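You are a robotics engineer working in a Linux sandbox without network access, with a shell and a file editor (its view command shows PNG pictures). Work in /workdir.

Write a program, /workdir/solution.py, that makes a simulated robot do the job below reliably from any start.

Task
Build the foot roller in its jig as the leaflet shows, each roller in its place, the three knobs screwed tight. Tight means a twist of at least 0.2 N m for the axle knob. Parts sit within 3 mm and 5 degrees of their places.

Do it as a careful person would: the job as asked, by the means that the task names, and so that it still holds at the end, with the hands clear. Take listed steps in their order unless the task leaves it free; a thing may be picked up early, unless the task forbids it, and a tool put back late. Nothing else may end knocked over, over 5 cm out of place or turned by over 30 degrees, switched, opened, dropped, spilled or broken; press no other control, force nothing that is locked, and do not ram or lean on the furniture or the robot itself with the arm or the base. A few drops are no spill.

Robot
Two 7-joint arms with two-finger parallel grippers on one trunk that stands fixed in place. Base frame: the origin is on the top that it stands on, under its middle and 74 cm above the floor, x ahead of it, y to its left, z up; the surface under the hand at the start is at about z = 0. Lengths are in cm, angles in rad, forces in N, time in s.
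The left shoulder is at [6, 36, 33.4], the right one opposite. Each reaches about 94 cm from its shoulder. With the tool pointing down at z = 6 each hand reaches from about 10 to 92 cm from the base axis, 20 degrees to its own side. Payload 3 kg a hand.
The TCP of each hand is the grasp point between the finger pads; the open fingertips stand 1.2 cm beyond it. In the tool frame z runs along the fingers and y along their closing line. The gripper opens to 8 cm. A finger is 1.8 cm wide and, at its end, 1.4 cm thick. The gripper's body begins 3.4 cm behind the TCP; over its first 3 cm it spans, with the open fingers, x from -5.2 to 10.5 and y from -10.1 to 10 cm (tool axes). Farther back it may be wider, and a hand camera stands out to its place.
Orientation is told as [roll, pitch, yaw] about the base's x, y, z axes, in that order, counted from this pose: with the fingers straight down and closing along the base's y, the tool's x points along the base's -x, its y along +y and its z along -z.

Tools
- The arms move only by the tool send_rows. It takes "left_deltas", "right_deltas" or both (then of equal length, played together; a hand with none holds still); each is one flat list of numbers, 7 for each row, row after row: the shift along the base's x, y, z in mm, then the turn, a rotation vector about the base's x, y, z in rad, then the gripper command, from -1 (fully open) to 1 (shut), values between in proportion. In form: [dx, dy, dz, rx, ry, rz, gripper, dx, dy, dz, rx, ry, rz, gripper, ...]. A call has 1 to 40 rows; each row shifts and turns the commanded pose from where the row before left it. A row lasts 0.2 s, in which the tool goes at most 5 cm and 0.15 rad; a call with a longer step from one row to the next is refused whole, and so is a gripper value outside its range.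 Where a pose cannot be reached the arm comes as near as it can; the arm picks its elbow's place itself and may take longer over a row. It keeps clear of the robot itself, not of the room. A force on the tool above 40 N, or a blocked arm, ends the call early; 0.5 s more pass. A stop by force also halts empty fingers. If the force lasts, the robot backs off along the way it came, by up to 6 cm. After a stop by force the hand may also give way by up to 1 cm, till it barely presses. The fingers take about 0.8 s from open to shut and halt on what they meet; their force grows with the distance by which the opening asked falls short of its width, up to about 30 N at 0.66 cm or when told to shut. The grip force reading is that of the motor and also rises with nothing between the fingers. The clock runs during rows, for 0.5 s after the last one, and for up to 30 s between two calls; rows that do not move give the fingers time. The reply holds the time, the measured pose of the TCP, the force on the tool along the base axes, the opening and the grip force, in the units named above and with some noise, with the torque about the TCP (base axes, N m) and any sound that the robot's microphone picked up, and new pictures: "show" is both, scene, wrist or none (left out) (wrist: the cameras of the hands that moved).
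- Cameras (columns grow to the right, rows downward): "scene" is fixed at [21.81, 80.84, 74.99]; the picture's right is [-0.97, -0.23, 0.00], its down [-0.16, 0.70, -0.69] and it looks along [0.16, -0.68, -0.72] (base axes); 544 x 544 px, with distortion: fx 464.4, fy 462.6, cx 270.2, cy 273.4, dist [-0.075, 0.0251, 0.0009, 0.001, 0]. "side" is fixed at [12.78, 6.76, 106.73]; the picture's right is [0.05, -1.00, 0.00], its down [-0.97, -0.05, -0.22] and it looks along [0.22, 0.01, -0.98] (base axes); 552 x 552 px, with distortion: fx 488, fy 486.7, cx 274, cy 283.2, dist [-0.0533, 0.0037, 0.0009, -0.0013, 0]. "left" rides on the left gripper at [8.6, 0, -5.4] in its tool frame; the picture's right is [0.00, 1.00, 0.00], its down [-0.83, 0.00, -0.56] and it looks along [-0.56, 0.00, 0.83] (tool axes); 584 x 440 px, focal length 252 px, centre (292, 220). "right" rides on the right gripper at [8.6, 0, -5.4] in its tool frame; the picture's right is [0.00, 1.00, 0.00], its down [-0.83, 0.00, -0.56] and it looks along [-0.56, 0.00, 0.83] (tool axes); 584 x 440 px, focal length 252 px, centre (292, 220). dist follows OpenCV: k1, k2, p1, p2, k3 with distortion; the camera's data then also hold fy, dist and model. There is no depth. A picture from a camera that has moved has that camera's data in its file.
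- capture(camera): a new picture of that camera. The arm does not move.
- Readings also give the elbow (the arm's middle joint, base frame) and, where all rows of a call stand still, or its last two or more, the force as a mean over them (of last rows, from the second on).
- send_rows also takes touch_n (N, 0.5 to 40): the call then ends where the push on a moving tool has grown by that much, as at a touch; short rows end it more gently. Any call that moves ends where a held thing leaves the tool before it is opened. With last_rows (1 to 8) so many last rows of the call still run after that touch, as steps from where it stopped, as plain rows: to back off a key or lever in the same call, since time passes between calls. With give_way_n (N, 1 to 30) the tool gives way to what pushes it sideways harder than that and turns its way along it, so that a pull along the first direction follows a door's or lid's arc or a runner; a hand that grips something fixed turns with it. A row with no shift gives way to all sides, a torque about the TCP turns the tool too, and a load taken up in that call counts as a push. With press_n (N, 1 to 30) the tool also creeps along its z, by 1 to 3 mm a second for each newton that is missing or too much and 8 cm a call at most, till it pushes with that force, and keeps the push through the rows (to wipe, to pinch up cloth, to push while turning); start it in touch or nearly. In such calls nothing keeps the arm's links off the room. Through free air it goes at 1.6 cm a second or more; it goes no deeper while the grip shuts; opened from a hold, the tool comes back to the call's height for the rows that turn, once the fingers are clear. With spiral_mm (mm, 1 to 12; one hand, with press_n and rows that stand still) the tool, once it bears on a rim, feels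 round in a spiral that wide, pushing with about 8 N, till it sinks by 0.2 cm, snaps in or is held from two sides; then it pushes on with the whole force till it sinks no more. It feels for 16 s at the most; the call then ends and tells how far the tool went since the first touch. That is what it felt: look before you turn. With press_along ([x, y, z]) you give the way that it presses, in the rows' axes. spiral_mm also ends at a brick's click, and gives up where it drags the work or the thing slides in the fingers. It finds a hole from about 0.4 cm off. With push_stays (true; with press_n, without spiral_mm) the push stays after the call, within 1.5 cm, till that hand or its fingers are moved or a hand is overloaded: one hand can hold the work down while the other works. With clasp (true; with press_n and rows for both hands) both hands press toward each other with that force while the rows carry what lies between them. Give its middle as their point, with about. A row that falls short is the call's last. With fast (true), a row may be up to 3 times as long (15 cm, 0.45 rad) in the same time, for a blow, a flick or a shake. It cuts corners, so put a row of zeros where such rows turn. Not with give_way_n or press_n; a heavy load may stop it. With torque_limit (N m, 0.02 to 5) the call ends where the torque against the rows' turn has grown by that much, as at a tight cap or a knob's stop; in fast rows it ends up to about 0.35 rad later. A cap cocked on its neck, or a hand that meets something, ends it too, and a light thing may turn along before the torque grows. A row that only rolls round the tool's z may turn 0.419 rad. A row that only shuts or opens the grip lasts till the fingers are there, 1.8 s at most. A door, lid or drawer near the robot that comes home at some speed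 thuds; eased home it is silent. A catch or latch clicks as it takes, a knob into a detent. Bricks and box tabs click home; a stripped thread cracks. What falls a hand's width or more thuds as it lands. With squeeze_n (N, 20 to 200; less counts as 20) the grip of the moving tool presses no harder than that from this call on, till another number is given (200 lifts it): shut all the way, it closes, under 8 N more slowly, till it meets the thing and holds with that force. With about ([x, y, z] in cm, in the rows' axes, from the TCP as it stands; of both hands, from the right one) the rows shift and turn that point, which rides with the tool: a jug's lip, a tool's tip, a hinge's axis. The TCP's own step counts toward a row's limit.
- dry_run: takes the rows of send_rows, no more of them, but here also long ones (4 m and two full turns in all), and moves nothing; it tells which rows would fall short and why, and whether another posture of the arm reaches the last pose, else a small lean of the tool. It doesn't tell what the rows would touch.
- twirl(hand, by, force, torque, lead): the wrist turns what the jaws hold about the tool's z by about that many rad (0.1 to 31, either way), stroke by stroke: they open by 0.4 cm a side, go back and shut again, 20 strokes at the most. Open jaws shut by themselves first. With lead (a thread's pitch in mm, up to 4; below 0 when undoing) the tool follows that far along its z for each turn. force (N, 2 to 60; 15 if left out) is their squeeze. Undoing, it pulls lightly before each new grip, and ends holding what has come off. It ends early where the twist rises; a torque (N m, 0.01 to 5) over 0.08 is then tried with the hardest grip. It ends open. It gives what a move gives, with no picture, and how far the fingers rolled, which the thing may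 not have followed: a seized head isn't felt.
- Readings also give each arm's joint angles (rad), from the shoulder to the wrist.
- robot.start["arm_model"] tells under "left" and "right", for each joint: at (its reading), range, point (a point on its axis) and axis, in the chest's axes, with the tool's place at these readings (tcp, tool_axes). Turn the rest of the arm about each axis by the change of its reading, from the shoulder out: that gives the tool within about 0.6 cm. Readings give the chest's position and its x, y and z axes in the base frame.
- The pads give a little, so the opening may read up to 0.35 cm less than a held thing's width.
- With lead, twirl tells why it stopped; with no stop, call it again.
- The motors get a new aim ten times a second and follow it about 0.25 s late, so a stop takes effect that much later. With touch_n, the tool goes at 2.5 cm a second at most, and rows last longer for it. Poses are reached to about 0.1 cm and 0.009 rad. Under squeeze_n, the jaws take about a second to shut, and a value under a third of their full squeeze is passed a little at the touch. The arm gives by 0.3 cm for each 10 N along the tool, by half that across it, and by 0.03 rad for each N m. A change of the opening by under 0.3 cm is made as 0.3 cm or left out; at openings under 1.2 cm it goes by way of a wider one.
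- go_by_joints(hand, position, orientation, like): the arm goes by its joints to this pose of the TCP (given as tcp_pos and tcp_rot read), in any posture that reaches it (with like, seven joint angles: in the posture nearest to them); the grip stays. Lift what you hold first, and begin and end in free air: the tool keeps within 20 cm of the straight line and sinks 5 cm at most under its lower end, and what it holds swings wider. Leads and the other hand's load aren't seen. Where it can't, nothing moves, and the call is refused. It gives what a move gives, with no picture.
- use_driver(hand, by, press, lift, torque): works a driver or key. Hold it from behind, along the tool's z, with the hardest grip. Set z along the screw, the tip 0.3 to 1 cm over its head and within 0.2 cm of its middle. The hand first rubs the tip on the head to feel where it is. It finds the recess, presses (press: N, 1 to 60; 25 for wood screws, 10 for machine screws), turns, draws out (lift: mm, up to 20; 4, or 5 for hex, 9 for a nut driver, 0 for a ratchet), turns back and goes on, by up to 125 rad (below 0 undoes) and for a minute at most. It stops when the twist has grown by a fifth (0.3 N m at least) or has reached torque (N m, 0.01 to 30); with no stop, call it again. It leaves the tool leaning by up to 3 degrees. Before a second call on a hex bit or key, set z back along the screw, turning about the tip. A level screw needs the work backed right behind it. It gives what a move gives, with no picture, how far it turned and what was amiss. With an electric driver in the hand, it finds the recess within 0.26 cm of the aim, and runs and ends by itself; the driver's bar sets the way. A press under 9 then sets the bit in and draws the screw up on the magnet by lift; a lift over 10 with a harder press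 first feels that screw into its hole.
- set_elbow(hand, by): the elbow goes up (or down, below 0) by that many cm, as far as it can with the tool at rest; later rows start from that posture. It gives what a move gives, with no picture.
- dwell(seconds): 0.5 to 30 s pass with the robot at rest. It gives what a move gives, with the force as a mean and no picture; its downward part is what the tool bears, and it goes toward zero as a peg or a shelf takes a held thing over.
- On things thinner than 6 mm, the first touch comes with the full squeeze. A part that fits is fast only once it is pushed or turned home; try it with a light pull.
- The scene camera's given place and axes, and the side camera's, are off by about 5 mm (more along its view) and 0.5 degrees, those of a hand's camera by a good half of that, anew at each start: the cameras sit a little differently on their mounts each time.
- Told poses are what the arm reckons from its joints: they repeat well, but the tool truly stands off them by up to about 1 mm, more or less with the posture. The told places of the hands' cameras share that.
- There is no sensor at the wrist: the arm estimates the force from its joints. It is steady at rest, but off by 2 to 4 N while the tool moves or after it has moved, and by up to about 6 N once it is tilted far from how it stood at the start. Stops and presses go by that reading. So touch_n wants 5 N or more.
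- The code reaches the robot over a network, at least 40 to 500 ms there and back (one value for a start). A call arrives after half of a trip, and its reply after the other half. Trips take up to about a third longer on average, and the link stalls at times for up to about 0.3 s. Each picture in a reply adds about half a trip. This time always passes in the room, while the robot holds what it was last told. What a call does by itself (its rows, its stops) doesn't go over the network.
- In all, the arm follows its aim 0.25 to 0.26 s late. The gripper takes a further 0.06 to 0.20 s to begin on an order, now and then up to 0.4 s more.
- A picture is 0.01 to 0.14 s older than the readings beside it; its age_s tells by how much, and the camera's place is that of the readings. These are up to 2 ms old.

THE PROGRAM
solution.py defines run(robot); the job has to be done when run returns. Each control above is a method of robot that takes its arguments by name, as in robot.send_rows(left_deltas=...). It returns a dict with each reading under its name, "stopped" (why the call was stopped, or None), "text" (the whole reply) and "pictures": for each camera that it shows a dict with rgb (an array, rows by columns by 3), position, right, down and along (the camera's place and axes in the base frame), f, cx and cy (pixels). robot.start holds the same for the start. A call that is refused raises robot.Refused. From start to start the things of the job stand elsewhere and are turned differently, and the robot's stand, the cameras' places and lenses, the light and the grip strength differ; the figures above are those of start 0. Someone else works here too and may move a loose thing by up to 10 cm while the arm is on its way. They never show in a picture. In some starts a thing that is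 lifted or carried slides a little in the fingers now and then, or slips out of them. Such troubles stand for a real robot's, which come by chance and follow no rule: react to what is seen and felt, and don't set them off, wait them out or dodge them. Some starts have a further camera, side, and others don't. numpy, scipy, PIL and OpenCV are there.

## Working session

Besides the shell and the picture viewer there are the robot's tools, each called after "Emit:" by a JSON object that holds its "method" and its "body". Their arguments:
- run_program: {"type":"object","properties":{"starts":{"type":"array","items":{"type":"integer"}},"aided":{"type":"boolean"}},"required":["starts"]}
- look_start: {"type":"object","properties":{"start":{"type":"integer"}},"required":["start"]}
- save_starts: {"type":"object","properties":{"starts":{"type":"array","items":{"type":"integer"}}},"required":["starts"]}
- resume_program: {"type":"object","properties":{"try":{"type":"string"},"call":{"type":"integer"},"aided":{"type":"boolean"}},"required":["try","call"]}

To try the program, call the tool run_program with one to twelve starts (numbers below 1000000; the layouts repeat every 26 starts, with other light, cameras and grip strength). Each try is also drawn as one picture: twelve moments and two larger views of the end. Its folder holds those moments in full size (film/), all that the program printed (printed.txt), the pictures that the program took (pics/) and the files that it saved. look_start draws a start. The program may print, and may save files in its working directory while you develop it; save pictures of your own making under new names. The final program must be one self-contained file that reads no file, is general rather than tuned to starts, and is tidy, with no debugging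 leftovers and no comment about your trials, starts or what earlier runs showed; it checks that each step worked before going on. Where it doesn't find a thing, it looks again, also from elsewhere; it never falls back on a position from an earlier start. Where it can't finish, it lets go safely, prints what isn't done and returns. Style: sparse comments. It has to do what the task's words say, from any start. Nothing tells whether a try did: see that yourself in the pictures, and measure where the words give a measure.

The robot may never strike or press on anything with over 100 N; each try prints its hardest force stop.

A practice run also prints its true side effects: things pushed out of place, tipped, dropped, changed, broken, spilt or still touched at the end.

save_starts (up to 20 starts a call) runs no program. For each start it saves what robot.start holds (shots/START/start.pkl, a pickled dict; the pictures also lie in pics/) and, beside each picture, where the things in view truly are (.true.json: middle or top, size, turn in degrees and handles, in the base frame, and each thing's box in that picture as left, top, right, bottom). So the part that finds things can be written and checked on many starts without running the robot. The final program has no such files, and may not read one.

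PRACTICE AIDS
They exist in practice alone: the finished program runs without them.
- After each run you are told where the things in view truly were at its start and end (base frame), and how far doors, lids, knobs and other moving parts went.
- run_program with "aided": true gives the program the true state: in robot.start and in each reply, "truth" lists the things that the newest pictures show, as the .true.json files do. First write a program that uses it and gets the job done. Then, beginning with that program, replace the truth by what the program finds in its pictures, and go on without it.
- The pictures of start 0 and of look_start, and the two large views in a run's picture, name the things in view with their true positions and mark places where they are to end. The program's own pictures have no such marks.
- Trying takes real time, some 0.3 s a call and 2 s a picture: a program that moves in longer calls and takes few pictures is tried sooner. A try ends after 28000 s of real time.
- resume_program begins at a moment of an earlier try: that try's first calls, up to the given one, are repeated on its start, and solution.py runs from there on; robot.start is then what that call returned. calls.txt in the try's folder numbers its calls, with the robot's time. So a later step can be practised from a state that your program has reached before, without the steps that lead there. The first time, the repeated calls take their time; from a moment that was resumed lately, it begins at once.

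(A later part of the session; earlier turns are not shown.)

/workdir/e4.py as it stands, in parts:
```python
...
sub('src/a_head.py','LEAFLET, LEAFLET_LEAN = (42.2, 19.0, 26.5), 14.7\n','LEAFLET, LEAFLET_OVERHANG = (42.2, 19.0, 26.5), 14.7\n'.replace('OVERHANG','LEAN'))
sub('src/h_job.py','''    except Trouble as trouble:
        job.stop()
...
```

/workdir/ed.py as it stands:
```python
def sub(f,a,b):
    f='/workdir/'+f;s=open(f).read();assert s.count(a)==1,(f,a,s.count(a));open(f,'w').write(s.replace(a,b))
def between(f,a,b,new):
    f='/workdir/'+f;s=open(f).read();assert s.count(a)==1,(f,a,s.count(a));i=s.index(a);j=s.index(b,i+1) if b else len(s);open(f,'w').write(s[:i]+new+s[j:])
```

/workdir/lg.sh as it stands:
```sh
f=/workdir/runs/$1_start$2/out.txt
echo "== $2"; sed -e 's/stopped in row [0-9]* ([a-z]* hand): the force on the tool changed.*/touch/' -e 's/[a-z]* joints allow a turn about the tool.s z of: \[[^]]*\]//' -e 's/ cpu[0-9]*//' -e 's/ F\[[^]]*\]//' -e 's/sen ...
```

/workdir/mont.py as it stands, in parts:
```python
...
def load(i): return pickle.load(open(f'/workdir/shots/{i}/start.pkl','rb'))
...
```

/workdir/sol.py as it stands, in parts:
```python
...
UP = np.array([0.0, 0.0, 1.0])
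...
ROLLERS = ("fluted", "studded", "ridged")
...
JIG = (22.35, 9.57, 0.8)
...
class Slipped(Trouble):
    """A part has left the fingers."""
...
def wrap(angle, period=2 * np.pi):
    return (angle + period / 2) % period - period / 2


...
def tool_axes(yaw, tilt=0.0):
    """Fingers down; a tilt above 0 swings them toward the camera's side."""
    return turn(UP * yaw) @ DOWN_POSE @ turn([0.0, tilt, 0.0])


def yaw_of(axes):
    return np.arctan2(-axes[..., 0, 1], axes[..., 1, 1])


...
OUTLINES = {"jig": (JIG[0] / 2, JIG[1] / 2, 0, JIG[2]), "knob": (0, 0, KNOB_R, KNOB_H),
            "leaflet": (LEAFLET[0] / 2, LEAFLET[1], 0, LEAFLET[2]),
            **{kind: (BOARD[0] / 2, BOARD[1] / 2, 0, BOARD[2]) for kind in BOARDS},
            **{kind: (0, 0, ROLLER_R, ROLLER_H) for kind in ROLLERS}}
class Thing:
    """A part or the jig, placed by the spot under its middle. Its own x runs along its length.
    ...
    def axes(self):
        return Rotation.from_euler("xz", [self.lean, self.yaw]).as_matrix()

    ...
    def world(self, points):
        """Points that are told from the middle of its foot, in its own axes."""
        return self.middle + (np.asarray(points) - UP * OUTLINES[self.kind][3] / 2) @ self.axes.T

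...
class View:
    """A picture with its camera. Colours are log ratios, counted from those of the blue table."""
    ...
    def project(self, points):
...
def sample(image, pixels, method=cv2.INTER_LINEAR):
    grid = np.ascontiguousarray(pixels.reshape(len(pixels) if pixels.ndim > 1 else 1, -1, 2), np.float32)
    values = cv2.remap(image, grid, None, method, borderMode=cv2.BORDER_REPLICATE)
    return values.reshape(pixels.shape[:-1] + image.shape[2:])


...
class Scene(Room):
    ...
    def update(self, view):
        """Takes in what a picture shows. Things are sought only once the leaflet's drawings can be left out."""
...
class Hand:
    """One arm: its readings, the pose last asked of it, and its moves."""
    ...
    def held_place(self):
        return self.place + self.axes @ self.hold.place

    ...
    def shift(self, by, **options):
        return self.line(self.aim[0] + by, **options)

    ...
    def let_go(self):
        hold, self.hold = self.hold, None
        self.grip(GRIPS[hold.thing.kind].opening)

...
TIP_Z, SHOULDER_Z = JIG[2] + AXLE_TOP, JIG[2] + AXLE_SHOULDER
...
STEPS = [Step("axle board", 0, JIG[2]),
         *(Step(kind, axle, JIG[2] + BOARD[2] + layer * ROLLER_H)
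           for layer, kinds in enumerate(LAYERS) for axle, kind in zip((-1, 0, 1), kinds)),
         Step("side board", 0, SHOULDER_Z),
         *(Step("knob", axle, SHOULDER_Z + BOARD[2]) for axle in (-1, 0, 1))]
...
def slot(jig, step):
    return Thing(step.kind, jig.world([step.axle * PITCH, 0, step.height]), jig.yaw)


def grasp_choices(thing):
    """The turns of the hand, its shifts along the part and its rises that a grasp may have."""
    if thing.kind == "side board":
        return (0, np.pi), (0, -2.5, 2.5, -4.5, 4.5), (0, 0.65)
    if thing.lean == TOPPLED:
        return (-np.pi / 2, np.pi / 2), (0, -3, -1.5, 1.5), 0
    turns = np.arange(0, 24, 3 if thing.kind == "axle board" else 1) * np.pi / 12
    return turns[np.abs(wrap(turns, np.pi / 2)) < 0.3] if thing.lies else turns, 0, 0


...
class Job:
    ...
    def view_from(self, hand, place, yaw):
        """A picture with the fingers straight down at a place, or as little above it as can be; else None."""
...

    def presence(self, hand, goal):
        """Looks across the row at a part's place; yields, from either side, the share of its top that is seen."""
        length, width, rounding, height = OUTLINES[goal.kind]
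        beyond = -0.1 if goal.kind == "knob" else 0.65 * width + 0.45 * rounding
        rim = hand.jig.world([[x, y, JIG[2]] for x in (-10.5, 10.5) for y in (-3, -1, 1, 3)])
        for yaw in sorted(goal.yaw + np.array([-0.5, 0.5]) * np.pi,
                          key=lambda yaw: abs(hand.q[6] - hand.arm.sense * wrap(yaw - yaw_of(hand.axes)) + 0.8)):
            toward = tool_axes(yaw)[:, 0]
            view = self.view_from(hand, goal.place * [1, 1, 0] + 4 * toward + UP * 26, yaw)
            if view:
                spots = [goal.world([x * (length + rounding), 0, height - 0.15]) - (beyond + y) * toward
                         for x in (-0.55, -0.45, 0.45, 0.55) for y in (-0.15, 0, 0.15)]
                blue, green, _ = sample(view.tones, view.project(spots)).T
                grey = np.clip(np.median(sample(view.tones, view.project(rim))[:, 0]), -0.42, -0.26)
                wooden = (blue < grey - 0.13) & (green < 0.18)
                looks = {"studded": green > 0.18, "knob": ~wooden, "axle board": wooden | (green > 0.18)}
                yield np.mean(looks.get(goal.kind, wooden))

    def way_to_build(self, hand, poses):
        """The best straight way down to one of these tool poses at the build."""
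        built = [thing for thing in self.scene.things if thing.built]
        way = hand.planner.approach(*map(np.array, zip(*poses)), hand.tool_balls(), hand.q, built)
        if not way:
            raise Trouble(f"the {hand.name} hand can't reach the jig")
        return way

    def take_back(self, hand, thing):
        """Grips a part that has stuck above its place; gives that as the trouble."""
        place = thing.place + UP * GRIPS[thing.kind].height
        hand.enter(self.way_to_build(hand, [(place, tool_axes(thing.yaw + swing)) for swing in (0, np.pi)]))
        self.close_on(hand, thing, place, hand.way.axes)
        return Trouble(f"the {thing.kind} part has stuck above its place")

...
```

Emit:
{"method": "run_program", "body": {"starts": [1023,1016,1018,1021]}}

```text
start 1023: the program ran to its end; ended at 1432 s after 646 calls; force stops 0; side effects: none; picture: runs/047_start1023/film.png
truly, at the start (base frame, cm): axle board middle [18.0, 6.2, 7.5], turned 5.0 degrees; side board middle [44.8, -0.2, 0.8], turned 134.0 degrees; fluted roller middle [38.7, -60.3, 1.8], turned -98.0 degrees; studded roller middle [24.9, -18.9, 1.8], turned -129.0 degrees; fluted roller middle [25.3, -64.6, 1.8], turned -96.0 degrees; studded roller middle [53.3, -58.5, 1.8], turned 70.0 degrees; ridged roller middle [25.1, -42.5, 1.8], turned 131.0 degrees; studded roller middle [48.1, -48.0, 1.8], turned 149.0 degrees; fluted roller middle [2.5, -49.7, 1.8], turned 74.0 degrees; studded roller middle [49.8, -25.7, 1.8], turned -56.0 degrees; fluted roller middle [39.0, -42.3, 1.8], turned -120.0 degrees; axle knob middle [18.5, -46.4, 0.9], turned -157.0 degrees; axle knob middle [26.2, -50.6, 0.9], turned -163.0 degrees; axle knob middle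 [36.6, -51.5, 0.9], turned -173.0 degrees; foot roller leaflet middle [65.5, -30.9, 13.3], turned -87.0 degrees
truly, at the end (base frame, cm): axle board middle [37.5, -24.1, 8.3], turned -90.0 degrees; side board middle [37.5, -24.1, 14.1], turned 90.0 degrees; fluted roller middle [37.5, -18.3, 4.2], turned -143.0 degrees; studded roller middle [37.4, -29.8, 7.8], turned 148.0 degrees; fluted roller middle [37.4, -29.8, 11.4], turned -111.0 degrees; studded roller middle [37.5, -18.2, 7.8], turned -126.0 degrees; ridged roller middle [37.5, -24.1, 7.8], turned 161.0 degrees; studded roller middle [37.5, -24.1, 4.2], turned 116.0 degrees; studded roller middle [37.5, -24.0, 11.4], turned -11.0 degrees; fluted roller middle [37.4, -29.8, 4.2], turned -89.0 degrees; axle knob middle [37.5, -18.3, 15.8], turned 80.0 degrees; axle knob middle [37.5, -24.1, 15.8], turned 108.0 degrees; axle knob middle [37.4, -29.9, 15.8], turned -146.0 degrees

start 1016: the program ran to its end; ended at 1053 s after 439 calls; force stops 0; side effects: none; picture: runs/047_start1016/film.png
truly, at the start (base frame, cm): axle board middle [23.3, 18.2, 7.5], turned -150.0 degrees; side board middle [41.4, 31.8, 0.8], turned -10.0 degrees; fluted roller middle [33.9, -14.0, 1.8], turned 118.0 degrees; studded roller middle [16.2, -13.3, 1.8], turned 83.0 degrees; fluted roller middle [22.9, -32.8, 1.8], turned 57.0 degrees; studded roller middle [49.8, 12.6, 1.8], turned 129.0 degrees; ridged roller middle [25.8, -9.3, 1.8], turned -120.0 degrees; studded roller middle [47.6, -1.5, 1.8], turned 174.0 degrees; fluted roller middle [32.2, -23.1, 1.8], turned -53.0 degrees; studded roller middle [27.7, 0.3, 1.8], turned -114.0 degrees; fluted roller middle [47.4, -27.3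, 1.8], turned -157.0 degrees; axle knob middle [18.0, 5.7, 0.9], turned 63.0 degrees; axle knob middle [50.7, -15.7, 0.9], turned -124.0 degrees; axle knob middle [5.0, -19.0, 0.9], turned -121.0 degrees; foot roller leaflet middle [65.6, 17.3, 13.3], turned -90.0 degrees
truly, at the end (base frame, cm): axle board middle [37.5, 6.0, 8.3], turned -90.0 degrees; side board middle [37.6, 5.9, 14.1], turned 90.0 degrees; fluted roller middle [37.5, 0.2, 4.2], turned 118.0 degrees; studded roller middle [37.5, 6.0, 11.4], turned -7.0 degrees; fluted roller middle [37.4, 11.8, 11.4], turned 126.0 degrees; studded roller middle [37.5, 6.0, 4.2], turned 9.0 degrees; ridged roller middle [37.5, 5.9, 7.8], turned 153.0 degrees; studded roller middle [37.5, 11.8, 7.8], turned 131.0 degrees; fluted roller middle [37.5, 11.8, 4.2], turned 52.0 degrees; studded roller middle [37.5, 0.1, 7.8], turned 148.0 degrees; fluted roller middle [37.6, 0.1, 11.4], turned 8.0 degrees; axle knob middle [37.5, 6.0, 15.8], turned 120.0 degrees; axle knob middle [37.5, 0.2, 15.8], turned -160.0 degrees; axle knob middle [37.5, 11.8, 15.8], turned 36.0 degrees

start 1018: the program ran to its end; ended at 1195 s after 543 calls; force stops 0; side effects: none; picture: runs/047_start1018/film.png
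truly, at the start (base frame, cm): axle board middle [25.5, 55.3, 7.5], turned -79.0 degrees; side board middle [38.8, 41.5, 0.8], turned 68.0 degrees; fluted roller middle [49.1, 10.5, 1.8], turned -22.0 degrees; studded roller middle [10.0, 11.1, 1.8], turned -101.0 degrees; fluted roller middle [55.3, -16.5, 1.8], turned 40.0 degrees; studded roller middle [44.3, -1.1, 1.8], turned -86.0 degrees; ridged roller middle [14.3, -4.9, 1.8], turned 137.0 degrees; studded roller middle [26.0, -13.0, 1.8], turned 76.0 degrees; fluted roller middle [38.0, -2.0, 1.8], turned -1.0 degrees; studded roller middle [39.6, -11.8, 1.8], turned -36.0 degrees; fluted roller middle [7.0, -17.8, 1.8], turned -97.0 degrees; axle knob middle [49.1, 26.4, 0.9], turned 91.0 degrees; axle knob middle [31.4, 1.0, 0.9], turned 97.0 degrees; axle knob middle [27.1, 10.0, 0.9], turned 149.0 degrees; foot roller leaflet middle [66.1, 15.0, 13.3], turned -89.0 degrees
truly, at the end (base frame, cm): axle board middle [37.5, 16.0, 8.3], turned -90.0 degrees; side board middle [37.6, 16.0, 14.1], turned -91.0 degrees; fluted roller middle [37.4, 10.2, 11.4], turned -77.0 degrees; studded roller middle [37.6, 21.9, 7.8], turned 119.0 degrees; fluted roller middle [37.6, 21.9, 4.2], turned 9.0 degrees; studded roller middle [37.5, 16.1, 4.2], turned -7.0 degrees; ridged roller middle [37.5, 16.1, 7.8], turned 76.0 degrees; studded roller middle [37.4, 16.0, 11.4], turned -38.0 degrees; fluted roller middle [37.4, 10.2, 4.2], turned 44.0 degrees; studded roller middle [37.4, 10.3, 7.8], turned -121.0 degrees; fluted roller middle [37.5, 21.8, 11.4], turned 89.0 degrees; axle knob middle [37.5, 21.8, 15.8], turned -52.0 degrees; axle knob middle [37.5, 16.0, 15.8], turned -77.0 degrees; axle knob middle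 [37.5, 10.2, 15.8], turned 58.0 degrees

start 1021: the program ran to its end; ended at 1228 s after 494 calls; force stops 0; side effects: none; picture: runs/047_start1021/film.png
truly, at the start (base frame, cm): axle board middle [25.4, 38.7, 7.5], turned -69.0 degrees; side board middle [41.7, 39.3, 0.8], turned 64.0 degrees; fluted roller middle [47.4, 7.1, 1.8], turned -125.0 degrees; studded roller middle [26.3, 3.5, 1.8], turned -20.0 degrees; fluted roller middle [37.4, -20.9, 1.8], turned 105.0 degrees; studded roller middle [26.3, 14.6, 1.8], turned 5.0 degrees; ridged roller middle [51.9, -30.0, 1.8], turned 95.0 degrees; studded roller middle [49.4, -12.3, 1.8], turned -41.0 degrees; fluted roller middle [15.8, -19.8, 1.8], turned -110.0 degrees; studded roller middle [14.2, -8.7, 1.8], turned -20.0 degrees; fluted roller middle [42.5, -0.8, 1.8], turned -161.0 degrees; axle knob middle [19.8, 9.6, 0.9], turned -148.0 degrees; axle knob middle [19.7, 20.1, 0.9], turned 5.0 degrees; axle knob middle [27.4, 22.2, 0.9], turned 6.0 degrees; foot roller leaflet middle [63.5, 20.8, 13.3], turned -88.0 degrees
truly, at the end (base frame, cm): axle board middle [37.6, 16.0, 8.3], turned -90.0 degrees; side board middle [37.6, 16.0, 14.1], turned -90.0 degrees; fluted roller middle [37.5, 21.8, 4.2], turned -65.0 degrees; studded roller middle [37.5, 10.1, 7.8], turned 101.0 degrees; fluted roller middle [37.5, 10.2, 11.4], turned 90.0 degrees; studded roller middle [37.5, 21.8, 7.8], turned 80.0 degrees; ridged roller middle [37.5, 15.9, 7.8], turned 90.0 degrees; studded roller middle [37.5, 16.0, 4.2], turned -116.0 degrees; fluted roller middle [37.5, 21.8, 11.4], turned -79.0 degrees; studded roller middle [37.5, 16.0, 11.4], turned 127.0 degrees; fluted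 roller middle [37.6, 10.1, 4.2], turned -162.0 degrees; axle knob middle [37.6, 16.0, 15.8], turned 85.0 degrees; axle knob middle [37.6, 10.2, 15.8], turned -46.0 degrees; axle knob middle [37.5, 21.8, 15.8], turned 90.0 degrees
```

```bash
cd /workdir; for s in 1023 1016 1018 1021; do sh lg.sh 047 $s 170 | grep -E "==|INJECT|Trying|Stopped|END|built" | cut -c1-170 | uniq; done
```

```text
== 1023
  INJECT letgo
  #108 INJECT above [ 37.5  -24.03  16.82]
  #160 INJECT hang [ 37.5  -29.65  13.96]
  #231 INJECT above [ 37.46 -18.37  16.83]
Trying again: the fluted part slipped out of the fingers.
  #338 INJECT hang [ 37.49 -18.49  13.96]
Trying again: the fluted part has shifted in the fingers.
  #367 INJECT on [ 37.49 -18.23  11.87]
  #395 INJECT above [ 37.47 -24.08  16.57]
The foot roller is built and its three knobs are tight.
END 646 1432.3 44.168518432 low shares [('stu', 0.5), ('stu', 0.0), ('stu', 0.0), ('stu', 0.17), ('stu', 0.0), ('stu', 0.0), ('flu', 0.0), ('flu', 0.0)]
== 1016
  INJECT letgo
  #96 INJECT above [37.51  6.   16.8 ]
  #146 INJECT hang [37.46  0.45 13.8 ]
  #194 INJECT above [37.5  11.72 16.77]
  #267 INJECT hang [37.54 11.91 13.92]
  #296 INJECT above [37.54  5.96 16.57]
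The foot roller is built and its three knobs are tight.
END 439 1053.4 35.887472055 low shares [('stu', 0.0), ('stu', 0.0), ('stu', 0.0), ('stu', 0.0), ('stu', 0.0), ('stu', 0.0), ('flu', 0.0), ('flu', 0.0)]
== 1018
  INJECT letgo
Trying again: the studded part slipped out of the fingers.
  #129 INJECT above [37.56 16.11 16.87]
  #183 INJECT hang [37.53 10.45 13.9 ]
Trying again: the studded part has shifted in the fingers.
Trying again: the studded part slipped out of the fingers.
  #268 INJECT above [37.57 21.86 16.89]
Trying again: the studded part slipped out of the fingers.
  #356 INJECT hang [37.57 21.62 13.97]
  #386 INJECT above [37.55 16.02 16.53]
The foot roller is built and its three knobs are tight.
END 543 1194.7 45.859653062 low shares [('stu', 0.0), ('stu', 0.0), ('stu', 0.0), ('stu', 0.0), ('flu', 0.0), ('flu', 0.0)]
== 1021
Trying again: the right arm can't go on.
  INJECT fence
  #102 INJECT hang [37.5  10.09 13.93]
  #152 INJECT above [37.44 21.81 16.81]
  #202 INJECT hang [37.5  15.77 13.88]
  #251 INJECT above [37.46 10.36 16.83]
  #281 INJECT hang [37.48 16.27 13.92]
  #333 INJECT aside [37.44 16.46 16.  ]
Trying again: the side board part has shifted in the fingers.
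The foot roller is built and its three knobs are tight.
END 494 1228.0 43.434543403 low shares [('flu', 0.0), ('flu', 0.0), ('flu', 0.0), ('flu', 0.0), ('rid', 0.0), ('rid', 0.0), ('flu', 0.0), ('flu', 0.0), ('stu', 0.0), ('st
```

View /workdir/runs/047_start1023/film.png

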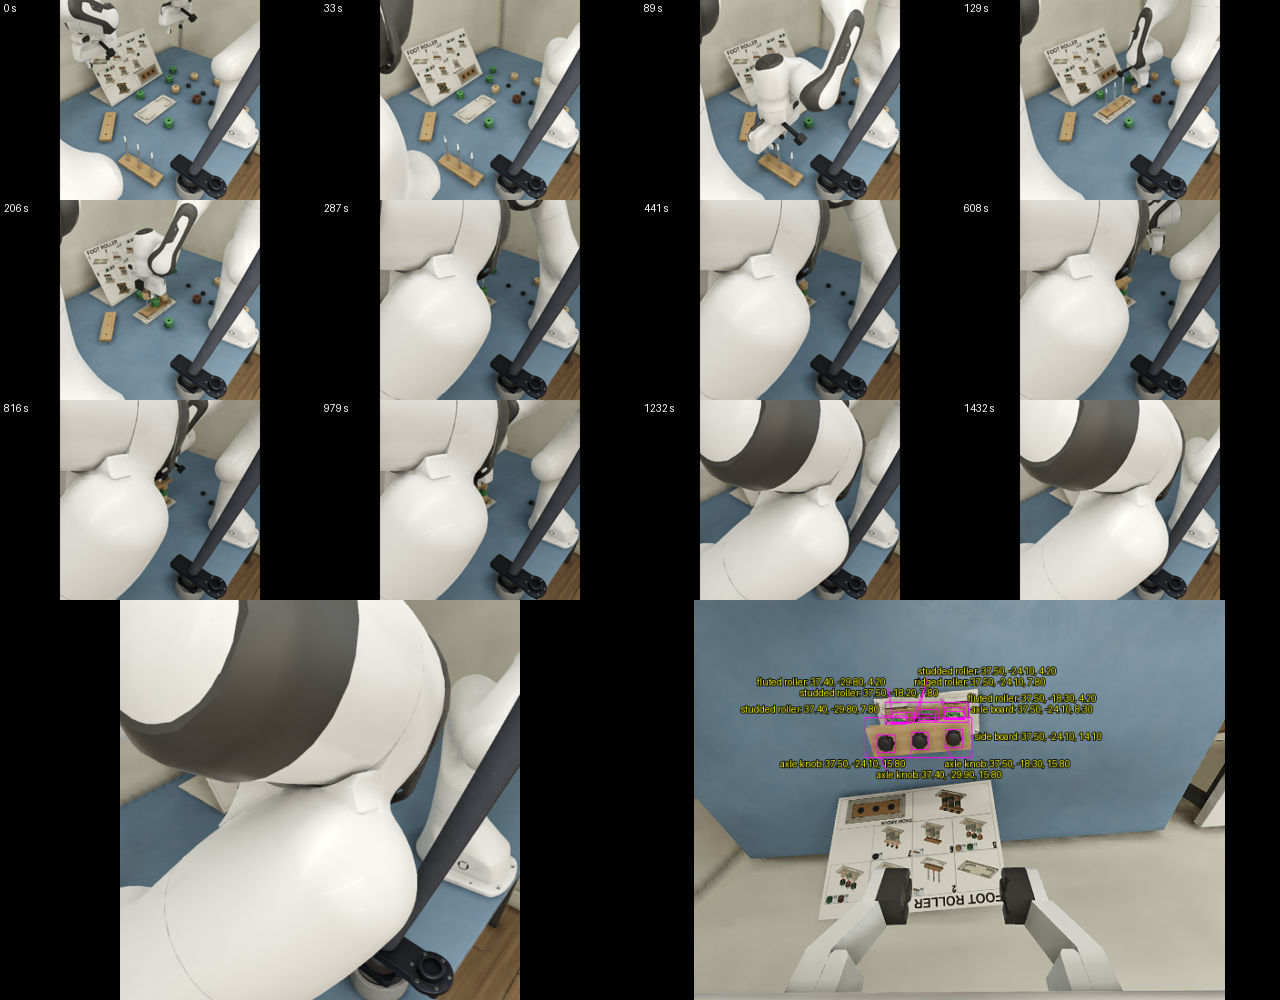

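```bash
cd /workdir && cat > inject2.py <<'E'

# ---- test harness: leave parts stuck above their places
TODO={}
_td=Hand.touch_down
def _td2(self,height,step):
    R=self.robot;job=R.job
    if self.hold and R.tag in('thread_roller','seat_board') and TODO.pop(job.left_to_do[0],None):
        kind=self.hold.thing.kind
        if kind in ROLLERS:
            _td(self,14.2,step);self.shift(0.24*self.axes[:,0]);z=_td(self,13.0,0.2)
        else:
            self.shift(0.8*self.axes[:,0]);z=_td(self,self.held_place()[2]-0.9,0.2)
        print(f'  #{R.n} INJECT rest',kind,z);place=self.held_place();self.let_go();raise Slipped(kind,place)
    return _td(self,height,step)
Hand.touch_down=_td2
_work=Job.work
def _work2(self):
    if self.robot.start['right_tcp_pos'][1]==SKIP:
        self.left_to_do=STEPS[1:3]
        self.scene.board_seen=False
    else:
        self.left_to_do=[STEPS[k] for k in(0,1,2,10)]
        TODO.update({s:1 for s in self.left_to_do})
    _work(self)
Job.work=_work2
E
python3 - <<'E'
import pickle
s=pickle.load(open('/workdir/runs/047_start1016/log.pkl','rb'))[1]
open('/workdir/inject2.py','a').write(f"SKIP={s['right_tcp_pos'][1]}\n")
E
cat sol.py dev.py inject2.py > solution.py; python -c "import solution"
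```

```text
(no output)
```

Emit:
{"method": "run_program", "body": {"starts": [1016,1018,1019]}}

```text
start 1016: the program ran to its end; ended at 109 s after 73 calls; force stops 0; side effects: none; picture: runs/048_start1016/film.png
truly, at the start (base frame, cm): axle board middle [23.3, 18.2, 7.5], turned -150.0 degrees; side board middle [41.4, 31.8, 0.8], turned -10.0 degrees; fluted roller middle [33.9, -14.0, 1.8], turned 118.0 degrees; studded roller middle [16.2, -13.3, 1.8], turned 83.0 degrees; fluted roller middle [22.9, -32.8, 1.8], turned 57.0 degrees; studded roller middle [49.8, 12.6, 1.8], turned 129.0 degrees; ridged roller middle [25.8, -9.3, 1.8], turned -120.0 degrees; studded roller middle [47.6, -1.5, 1.8], turned 174.0 degrees; fluted roller middle [32.2, -23.1, 1.8], turned -53.0 degrees; studded roller middle [27.7, 0.3, 1.8], turned -114.0 degrees; fluted roller middle [47.4, -27.3, 1.8], turned -157.0 degrees; axle knob middle [18.0, 5.7, 0.9], turned 63.0 degrees; axle knob middle [50.7, -15.7, 0.9], turned -124.0 degrees; axle knob middle [5.0, -19.0, 0.9], turned -121.0 degrees; foot roller leaflet middle [65.6, 17.3, 13.3], turned -90.0 degrees
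truly, at the end (base frame, cm): axle board middle [23.3, 18.2, 7.5], turned -150.0 degrees; side board middle [41.4, 31.8, 0.8], turned -10.0 degrees; fluted roller middle [37.9, 1.0, 2.6], turned -106.0 degrees; studded roller middle [16.2, -13.3, 1.8], turned 83.0 degrees; fluted roller middle [22.9, -32.8, 1.8], turned 57.0 degrees; studded roller middle [49.8, 12.6, 1.8], turned 129.0 degrees; ridged roller middle [25.8, -9.3, 1.8], turned -120.0 degrees; studded roller middle [47.6, -1.5, 1.8], turned 174.0 degrees; fluted roller middle [32.2, -23.1, 1.8], turned -53.0 degrees; studded roller middle [36.5, 5.7, 2.6], turned -12.0 degrees; fluted roller middle [47.4, -27.3, 1.8], turned -157.0 degrees; axle knob middle [18.0, 5.7, 0.9], turned 63.0 degrees; axle knob middle [50.7, -15.7, 0.9], turned -124.0 degrees; axle knob middle [5.0, -19.0, 0.9], turned -121.0 degrees; foot roller leaflet middle [65.6, 17.3, 13.3], turned -90.0 degrees

start 1018: the program ran to its end; ended at 401 s after 285 calls; force stops 0; side effects: none; picture: runs/048_start1018/film.png
truly, at the start (base frame, cm): axle board middle [25.5, 55.3, 7.5], turned -79.0 degrees; side board middle [38.8, 41.5, 0.8], turned 68.0 degrees; fluted roller middle [49.1, 10.5, 1.8], turned -22.0 degrees; studded roller middle [10.0, 11.1, 1.8], turned -101.0 degrees; fluted roller middle [55.3, -16.5, 1.8], turned 40.0 degrees; studded roller middle [44.3, -1.1, 1.8], turned -86.0 degrees; ridged roller middle [14.3, -4.9, 1.8], turned 137.0 degrees; studded roller middle [26.0, -13.0, 1.8], turned 76.0 degrees; fluted roller middle [38.0, -2.0, 1.8], turned -1.0 degrees; studded roller middle [39.6, -11.8, 1.8], turned -36.0 degrees; fluted roller middle [7.0, -17.8, 1.8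], turned -97.0 degrees; axle knob middle [49.1, 26.4, 0.9], turned 91.0 degrees; axle knob middle [31.4, 1.0, 0.9], turned 97.0 degrees; axle knob middle [27.1, 10.0, 0.9], turned 149.0 degrees; foot roller leaflet middle [66.1, 15.0, 13.3], turned -89.0 degrees
truly, at the end (base frame, cm): axle board middle [37.6, 16.1, 8.3], turned -90.0 degrees; side board middle [37.6, 16.0, 14.2], turned 90.0 degrees; fluted roller middle [49.1, 10.5, 1.8], turned -22.0 degrees; studded roller middle [10.0, 11.1, 1.8], turned -101.0 degrees; fluted roller middle [55.3, -16.5, 1.8], turned 40.0 degrees; studded roller middle [44.3, -1.1, 1.8], turned -86.0 degrees; ridged roller middle [14.3, -4.9, 1.8], turned 137.0 degrees; studded roller middle [37.5, 16.1, 4.2], turned -13.0 degrees; fluted roller middle [37.5, 10.3, 4.2], turned 45.0 degrees; studded roller middle [39.6, -11.8, 1.8], turned -36.0 degrees; fluted roller middle [7.0, -17.8, 1.8], turned -97.0 degrees; axle knob middle [49.1, 26.4, 0.9], turned 91.0 degrees; axle knob middle [31.4, 1.0, 0.9], turned 97.0 degrees; axle knob middle [27.1, 10.0, 0.9], turned 149.0 degrees

start 1019: the program ran to its end; ended at 480 s after 265 calls; force stops 0; side effects: none; picture: runs/048_start1019/film.png
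truly, at the start (base frame, cm): axle board middle [14.3, 17.6, 7.5], turned 128.0 degrees; side board middle [36.3, 34.6, 0.8], turned 88.0 degrees; fluted roller middle [18.9, -0.8, 1.8], turned 44.0 degrees; studded roller middle [27.1, 16.0, 1.8], turned 150.0 degrees; fluted roller middle [48.9, -3.5, 1.8], turned -69.0 degrees; studded roller middle [27.0, 7.7, 1.8], turned 165.0 degrees; ridged roller middle [50.1, -22.1, 1.8], turned -162.0 degrees; studded roller middle [9.2, -9.7, 1.8], turned 174.0 degrees; fluted roller middle [36.4, -28.3, 1.8], turned 176.0 degrees; studded roller middle [9.0, -19.4, 1.8], turned -40.0 degrees; fluted roller middle [48.4, -12.2, 1.8], turned -78.0 degrees; axle knob middle [50.0, 12.5, 0.9], turned 62.0 degrees; axle knob middle [29.8, -5.2, 0.9], turned 163.0 degrees; axle knob middle [21.4, -8.9, 0.9], turned 155.0 degrees; foot roller leaflet middle [63.8, 4.4, 13.3], turned -89.0 degrees
truly, at the end (base frame, cm): axle board middle [37.5, 6.0, 8.3], turned 90.0 degrees; side board middle [37.5, 6.0, 14.2], turned 90.0 degrees; fluted roller middle [18.9, -0.8, 1.8], turned 44.0 degrees; studded roller middle [27.1, 16.0, 1.8], turned 150.0 degrees; fluted roller middle [48.9, -3.5, 1.8], turned -69.0 degrees; studded roller middle [37.5, 6.0, 4.2], turned -135.0 degrees; ridged roller middle [50.1, -22.1, 1.8], turned -162.0 degrees; studded roller middle [9.2, -9.7, 1.8], turned 174.0 degrees; fluted roller middle [36.4, -28.3, 1.8], turned 176.0 degrees; studded roller middle [9.0, -19.4, 1.8], turned -40.0 degrees; fluted roller middle [37.4, 0.2, 4.2], turned -23.0 degrees; axle knob middle [54.0, 36.0, 0.9], turned 123.0 degrees; axle knob middle [29.8, -5.2, 0.9], turned 163.0 degrees; axle knob middle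 [21.4, -8.9, 0.9], turned 155.0 degrees
```

```bash
cd /workdir && for s in 1016 1018 1019; do sh lg.sh 048 $s 220 | grep -E "==|INJECT|Trying|Stopped|END|built|Error" | uniq; done
```

```text
== 1016
The foot roller is built and its three knobs are tight.
END 73 108.8 13.545749463 low shares [('flu', 0.0), ('flu', 0.5)]
== 1018
  #62 INJECT rest axle board 1.393942832353801
Trying again: the axle board part has stuck above its place.
  #141 INJECT rest fluted 13.35988738508982
Trying again: the fluted part has stuck above its place.
  #201 INJECT rest studded 13.310025993515373
  #230 INJECT rest side board 15.937266344712684
Trying again: the side board part has stuck above its place.
The foot roller is built and its three knobs are tight.
END 285 400.9 28.360590584 low shares [('stu', 0.0), ('stu', 0.0)]
== 1019
  #75 INJECT rest axle board 1.5547699334340006
Trying again: the axle board part has stuck above its place.
  #153 INJECT rest fluted 13.190127839963077
  #181 INJECT rest studded 13.199772095583626
  #210 INJECT rest side board 15.895315746294536
Trying again: the side board part has stuck above its place.
The foot roller is built and its three knobs are tight.
END 265 479.6 30.047399676 low shares [('flu', 0.0), ('flu', 0.0), ('stu', 0.0), ('stu', 0.0)]
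```

```bash
cd /workdir && python3 - <<'E'
from ed import *
h='src/h_job.py'
between(h,'    def presence(self','    def way_to_build(self','''    def views_across(self, hand, goal):
        """Looks across the row at a part's place; yields a view from either side, with the way to that side."""
        for yaw in sorted(goal.yaw + np.array([-0.5, 0.5]) * np.pi,
                          key=lambda yaw: abs(hand.q[6] - hand.arm.sense * wrap(yaw - yaw_of(hand.axes)) + 0.8)):
            toward = tool_axes(yaw)[:, 0]
            view = self.view_from(hand, goal.place * [1, 1, 0] + 4 * toward + UP * 26, yaw)
            if view:
                yield view, toward

''')
sub(h,'''def grasp_choices(thing):''','''def presence(view, toward, jig, part):
    """The share of a part's top that is seen in its place; of the axle board, rollers may be seen instead."""
    length, width, rounding, height = OUTLINES[part.kind]
    beyond = -0.1 if part.kind == "knob" else 0.65 * width + 0.45 * rounding
    spots = [part.world([x * (length + rounding), 0, height - 0.15]) - (beyond + y) * toward
             for x in (-0.55, -0.45, 0.45, 0.55) for y in (-0.15, 0, 0.15)]
    rim = jig.world([[x, y, JIG[2]] for x in (-10.5, 10.5) for y in (-3, -1, 1, 3)])
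    blue, green, _ = sample(view.tones, view.project(spots)).T
    grey = np.clip(np.median(sample(view.tones, view.project(rim))[:, 0]), -0.42, -0.26)
    wooden = (blue < grey - 0.13) & (green < 0.18)
    looks = {"studded": green > 0.18, "knob": ~wooden, "axle board": wooden | (green > 0.18)}
    return np.mean(looks.get(part.kind, wooden))


def grasp_choices(thing):''')
E
cat src/*.py > sol.py; cat > t75.py <<'E'
import pickle,glob,re,json,numpy as np
from PIL import Image
from sol import *
allb=[]
for d in sorted(glob.glob('runs/03[34]_*')+glob.glob('runs/04[678]_*')):
    P,_=pickle.load(open(d+'/log.pkl','rb'))
    fs=sorted([f for f in glob.glob(d+'/pics/*_left.png')+glob.glob(d+'/pics/*_right.png') if '/000_' not in f],key=lambda f:int(re.findall(r'/(\d+)_[lr]',f)[0]))
    if len(fs)!=len(P): print(d,'count',len(fs),len(P)); continue
    first=next((i for i,p in enumerate(P) if p['tag']=='take'),0)
    b=[]
    for p,f in list(zip(P,fs))[first:]:
        if p['tag']!='view_from': continue
        j=json.load(open(f[:-4]+'.json')); j['rgb']=np.array(Image.open(f).convert('RGB'))
        v=View(j,p['mount']); jig=Thing('jig',p['jig'][0],p['jig'][1])
        b.append(round(presence(v,p['axes'][:,0],jig,slot(jig,STEPS[0])),2))
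    allb+=b
    if min(b,default=1)<0.9: print(d,b)
print(len(allb),np.unique(allb,return_counts=True))
E
python3 t75.py
```

```text
runs/048_start1016 [np.float64(0.5), np.float64(0.5), np.float64(0.5)]
471 (array([0.5 , 0.92, 1.  ]), array([  3,   4, 464]))
```

```bash
cd /workdir && python3 - <<'E'
from ed import *
h='src/h_job.py'
between(h,'''        on_shoulder = Thing(goal.kind''','''        if goal.kind == "axle board" or (goal.kind == "side board" and not sure)''','''        board, stuck = slot(hand.jig, STEPS[0]), Thing(goal.kind, goal.place * [1, 1, 0] + UP * SHOULDER_Z, goal.yaw)
        shares = []
        for view, toward in self.views_across(hand, goal):
            shares.append([presence(view, toward, hand.jig, part) for part in (board, goal, stuck)])
            if sure and shares[-1][0] > 0.7 and shares[-1][1] > 0.1:
                break
        of_board, of_part, of_stuck = np.transpose(shares or [[1, sure, 0]])
        if goal.kind != "axle board" and of_board.max() < 0.7:
            self.left_to_do = list(STEPS)
            raise RuntimeError("the axle board is no longer in the jig")
        if goal.kind in ROLLERS and not sure and of_stuck.min() > 0.6:
            return self.take_back(hand, stuck)
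        if of_part.max() < (0.1 if sure else 0.6):
            return Slipped(goal.kind, goal.place)
''')
between('dev.py','_pres=Job.presence','_init=Job.__init__','')
E
sh mk.sh; awk 'length>120' sol.py; sed -n '/def inspect/,/def advance/p' src/h_job.py; cat sol.py dev.py inject2.py > solution.py; python -c "import solution"
```

```text
    def inspect(self, hand, way, goal, sure):
        """Gives what is amiss with the part that was fitted last, or None."""
        board, stuck = slot(hand.jig, STEPS[0]), Thing(goal.kind, goal.place * [1, 1, 0] + UP * SHOULDER_Z, goal.yaw)
        shares = []
        for view, toward in self.views_across(hand, goal):
            shares.append([presence(view, toward, hand.jig, part) for part in (board, goal, stuck)])
            if sure and shares[-1][0] > 0.7 and shares[-1][1] > 0.1:
                break
        of_board, of_part, of_stuck = np.transpose(shares or [[1, sure, 0]])
        if goal.kind != "axle board" and of_board.max() < 0.7:
            self.left_to_do = list(STEPS)
            raise RuntimeError("the axle board is no longer in the jig")
        if goal.kind in ROLLERS and not sure and of_stuck.min() > 0.6:
            return self.take_back(hand, stuck)
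        if of_part.max() < (0.1 if sure else 0.6):
            return Slipped(goal.kind, goal.place)
        if goal.kind == "axle board" or (goal.kind == "side board" and not sure):
            return self.feel_board(hand, goal)
        if goal.kind == "knob" and not sure:
            hand.enter(way)
            hand.line(way.place + UP * 2)
            hand.line(way.place, step=1.0, touch_n=8)
            self.tighten(hand, goal)
        return None

    def check(self):
        """Strikes the last step off the list if the part is in its place."""
        hand, way, goal, sure = self.unchecked
        hand.leave()
        trouble = self.inspect(hand, way, goal, sure)
        self.unchecked = None
        if trouble:
            self.scene.things.remove(goal)
            raise trouble
        self.left_to_do.pop(0)

    def advance(self):
```

Emit:
{"method": "run_program", "body": {"starts": [1016,1018]}}

```text
start 1016: the program ran to its end; ended at 83 s after 53 calls; force stops 0; side effects: none; picture: runs/049_start1016/film.png
truly, at the start (base frame, cm): axle board middle [23.3, 18.2, 7.5], turned -150.0 degrees; side board middle [41.4, 31.8, 0.8], turned -10.0 degrees; fluted roller middle [33.9, -14.0, 1.8], turned 118.0 degrees; studded roller middle [16.2, -13.3, 1.8], turned 83.0 degrees; fluted roller middle [22.9, -32.8, 1.8], turned 57.0 degrees; studded roller middle [49.8, 12.6, 1.8], turned 129.0 degrees; ridged roller middle [25.8, -9.3, 1.8], turned -120.0 degrees; studded roller middle [47.6, -1.5, 1.8], turned 174.0 degrees; fluted roller middle [32.2, -23.1, 1.8], turned -53.0 degrees; studded roller middle [27.7, 0.3, 1.8], turned -114.0 degrees; fluted roller middle [47.4, -27.3, 1.8], turned -157.0 degrees; axle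 knob middle [18.0, 5.7, 0.9], turned 63.0 degrees; axle knob middle [50.7, -15.7, 0.9], turned -124.0 degrees; axle knob middle [5.0, -19.0, 0.9], turned -121.0 degrees; foot roller leaflet middle [65.6, 17.3, 13.3], turned -90.0 degrees
truly, at the end (base frame, cm): axle board middle [23.3, 18.2, 7.5], turned -150.0 degrees; side board middle [41.4, 31.8, 0.8], turned -10.0 degrees; fluted roller middle [37.3, 0.0, 2.6], turned -107.0 degrees; studded roller middle [16.2, -13.3, 1.8], turned 83.0 degrees; fluted roller middle [22.9, -32.8, 1.8], turned 57.0 degrees; studded roller middle [49.8, 12.6, 1.8], turned 129.0 degrees; ridged roller middle [25.8, -9.3, 1.8], turned -120.0 degrees; studded roller middle [47.6, -1.5, 1.8], turned 174.0 degrees; fluted roller middle [32.2, -23.1, 1.8], turned -53.0 degrees; studded roller middle [27.7, 0.3, 1.8], turned -114.0 degrees; fluted roller middle [47.4, -27.3, 1.8], turned -157.0 degrees; axle knob middle [18.0, 5.7, 0.9], turned 63.0 degrees; axle knob middle [50.7, -15.7, 0.9], turned -124.0 degrees; axle knob middle [5.0, -19.0, 0.9], turned -121.0 degrees; foot roller leaflet middle [65.6, 17.3, 13.3], turned -90.0 degrees

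start 1018: the program ran to its end; ended at 425 s after 300 calls; force stops 0; side effects: none; picture: runs/049_start1018/film.png
truly, at the start (base frame, cm): axle board middle [25.5, 55.3, 7.5], turned -79.0 degrees; side board middle [38.8, 41.5, 0.8], turned 68.0 degrees; fluted roller middle [49.1, 10.5, 1.8], turned -22.0 degrees; studded roller middle [10.0, 11.1, 1.8], turned -101.0 degrees; fluted roller middle [55.3, -16.5, 1.8], turned 40.0 degrees; studded roller middle [44.3, -1.1, 1.8], turned -86.0 degrees; ridged roller middle [14.3, -4.9, 1.8], turned 137.0 degrees; studded roller middle [26.0, -13.0, 1.8], turned 76.0 degrees; fluted roller middle [38.0, -2.0, 1.8], turned -1.0 degrees; studded roller middle [39.6, -11.8, 1.8], turned -36.0 degrees; fluted roller middle [7.0, -17.8, 1.8], turned -97.0 degrees; axle knob middle [49.1, 26.4, 0.9], turned 91.0 degrees; axle knob middle [31.4, 1.0, 0.9], turned 97.0 degrees; axle knob middle [27.1, 10.0, 0.9], turned 149.0 degrees; foot roller leaflet middle [66.1, 15.0, 13.3], turned -89.0 degrees
truly, at the end (base frame, cm): axle board middle [37.6, 16.0, 8.3], turned -90.0 degrees; side board middle [37.6, 16.0, 14.2], turned 90.0 degrees; fluted roller middle [49.1, 10.5, 1.8], turned -22.0 degrees; studded roller middle [10.0, 11.1, 1.8], turned -101.0 degrees; fluted roller middle [55.3, -16.5, 1.8], turned 40.0 degrees; studded roller middle [44.3, -1.1, 1.8], turned -86.0 degrees; ridged roller middle [14.3, -4.9, 1.8], turned 137.0 degrees; studded roller middle [37.5, 16.0, 4.2], turned -16.0 degrees; fluted roller middle [37.6, 10.2, 4.2], turned 45.0 degrees; studded roller middle [39.6, -11.8, 1.8], turned -36.0 degrees; fluted roller middle [7.0, -17.8, 1.8], turned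 -97.0 degrees; axle knob middle [49.1, 26.4, 0.9], turned 91.0 degrees; axle knob middle [31.4, 1.0, 0.9], turned 97.0 degrees; axle knob middle [27.1, 10.0, 0.9], turned 149.0 degrees
```

```bash
cd /workdir && for s in 1016 1018; do sh lg.sh 049 $s 220 | grep -E "==|INJECT|Trying|Stopped|END|built|Error" | uniq; done
```

```text
== 1016
Stopped: the axle board is no longer in the jig. Not fitted: axle board, fluted, studded, fluted, studded, ridged, studded, fluted, studded, fluted, side board, knob, knob, knob
END 53 82.5 11.824775328 low shares []
== 1018
  #62 INJECT rest axle board 1.3429046721465259
Trying again: the axle board part has stuck above its place.
  #156 INJECT rest fluted 13.360027385433057
Trying again: the fluted part has stuck above its place.
  #216 INJECT rest studded 13.340111822275789
  #243 INJECT rest side board 15.865670474342764
Trying again: the side board part has stuck above its place.
The foot roller is built and its three knobs are tight.
END 300 424.5 29.960246692 low shares []
```

```bash
cd /workdir && cat src/*.py > sol.py && cp sol.py solution.py && cp sol.py sol_050.py && rm -rf src_050 && cp -r src src_050 && python -c "import solution" && (python -m pyflakes solution.py 2>&1 | head -3); grep -n "open(\|INJECT\|pickle" solution.py; wc -l solution.py
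```

```text
python3.13: No module named pyflakes
1775 solution.py
```

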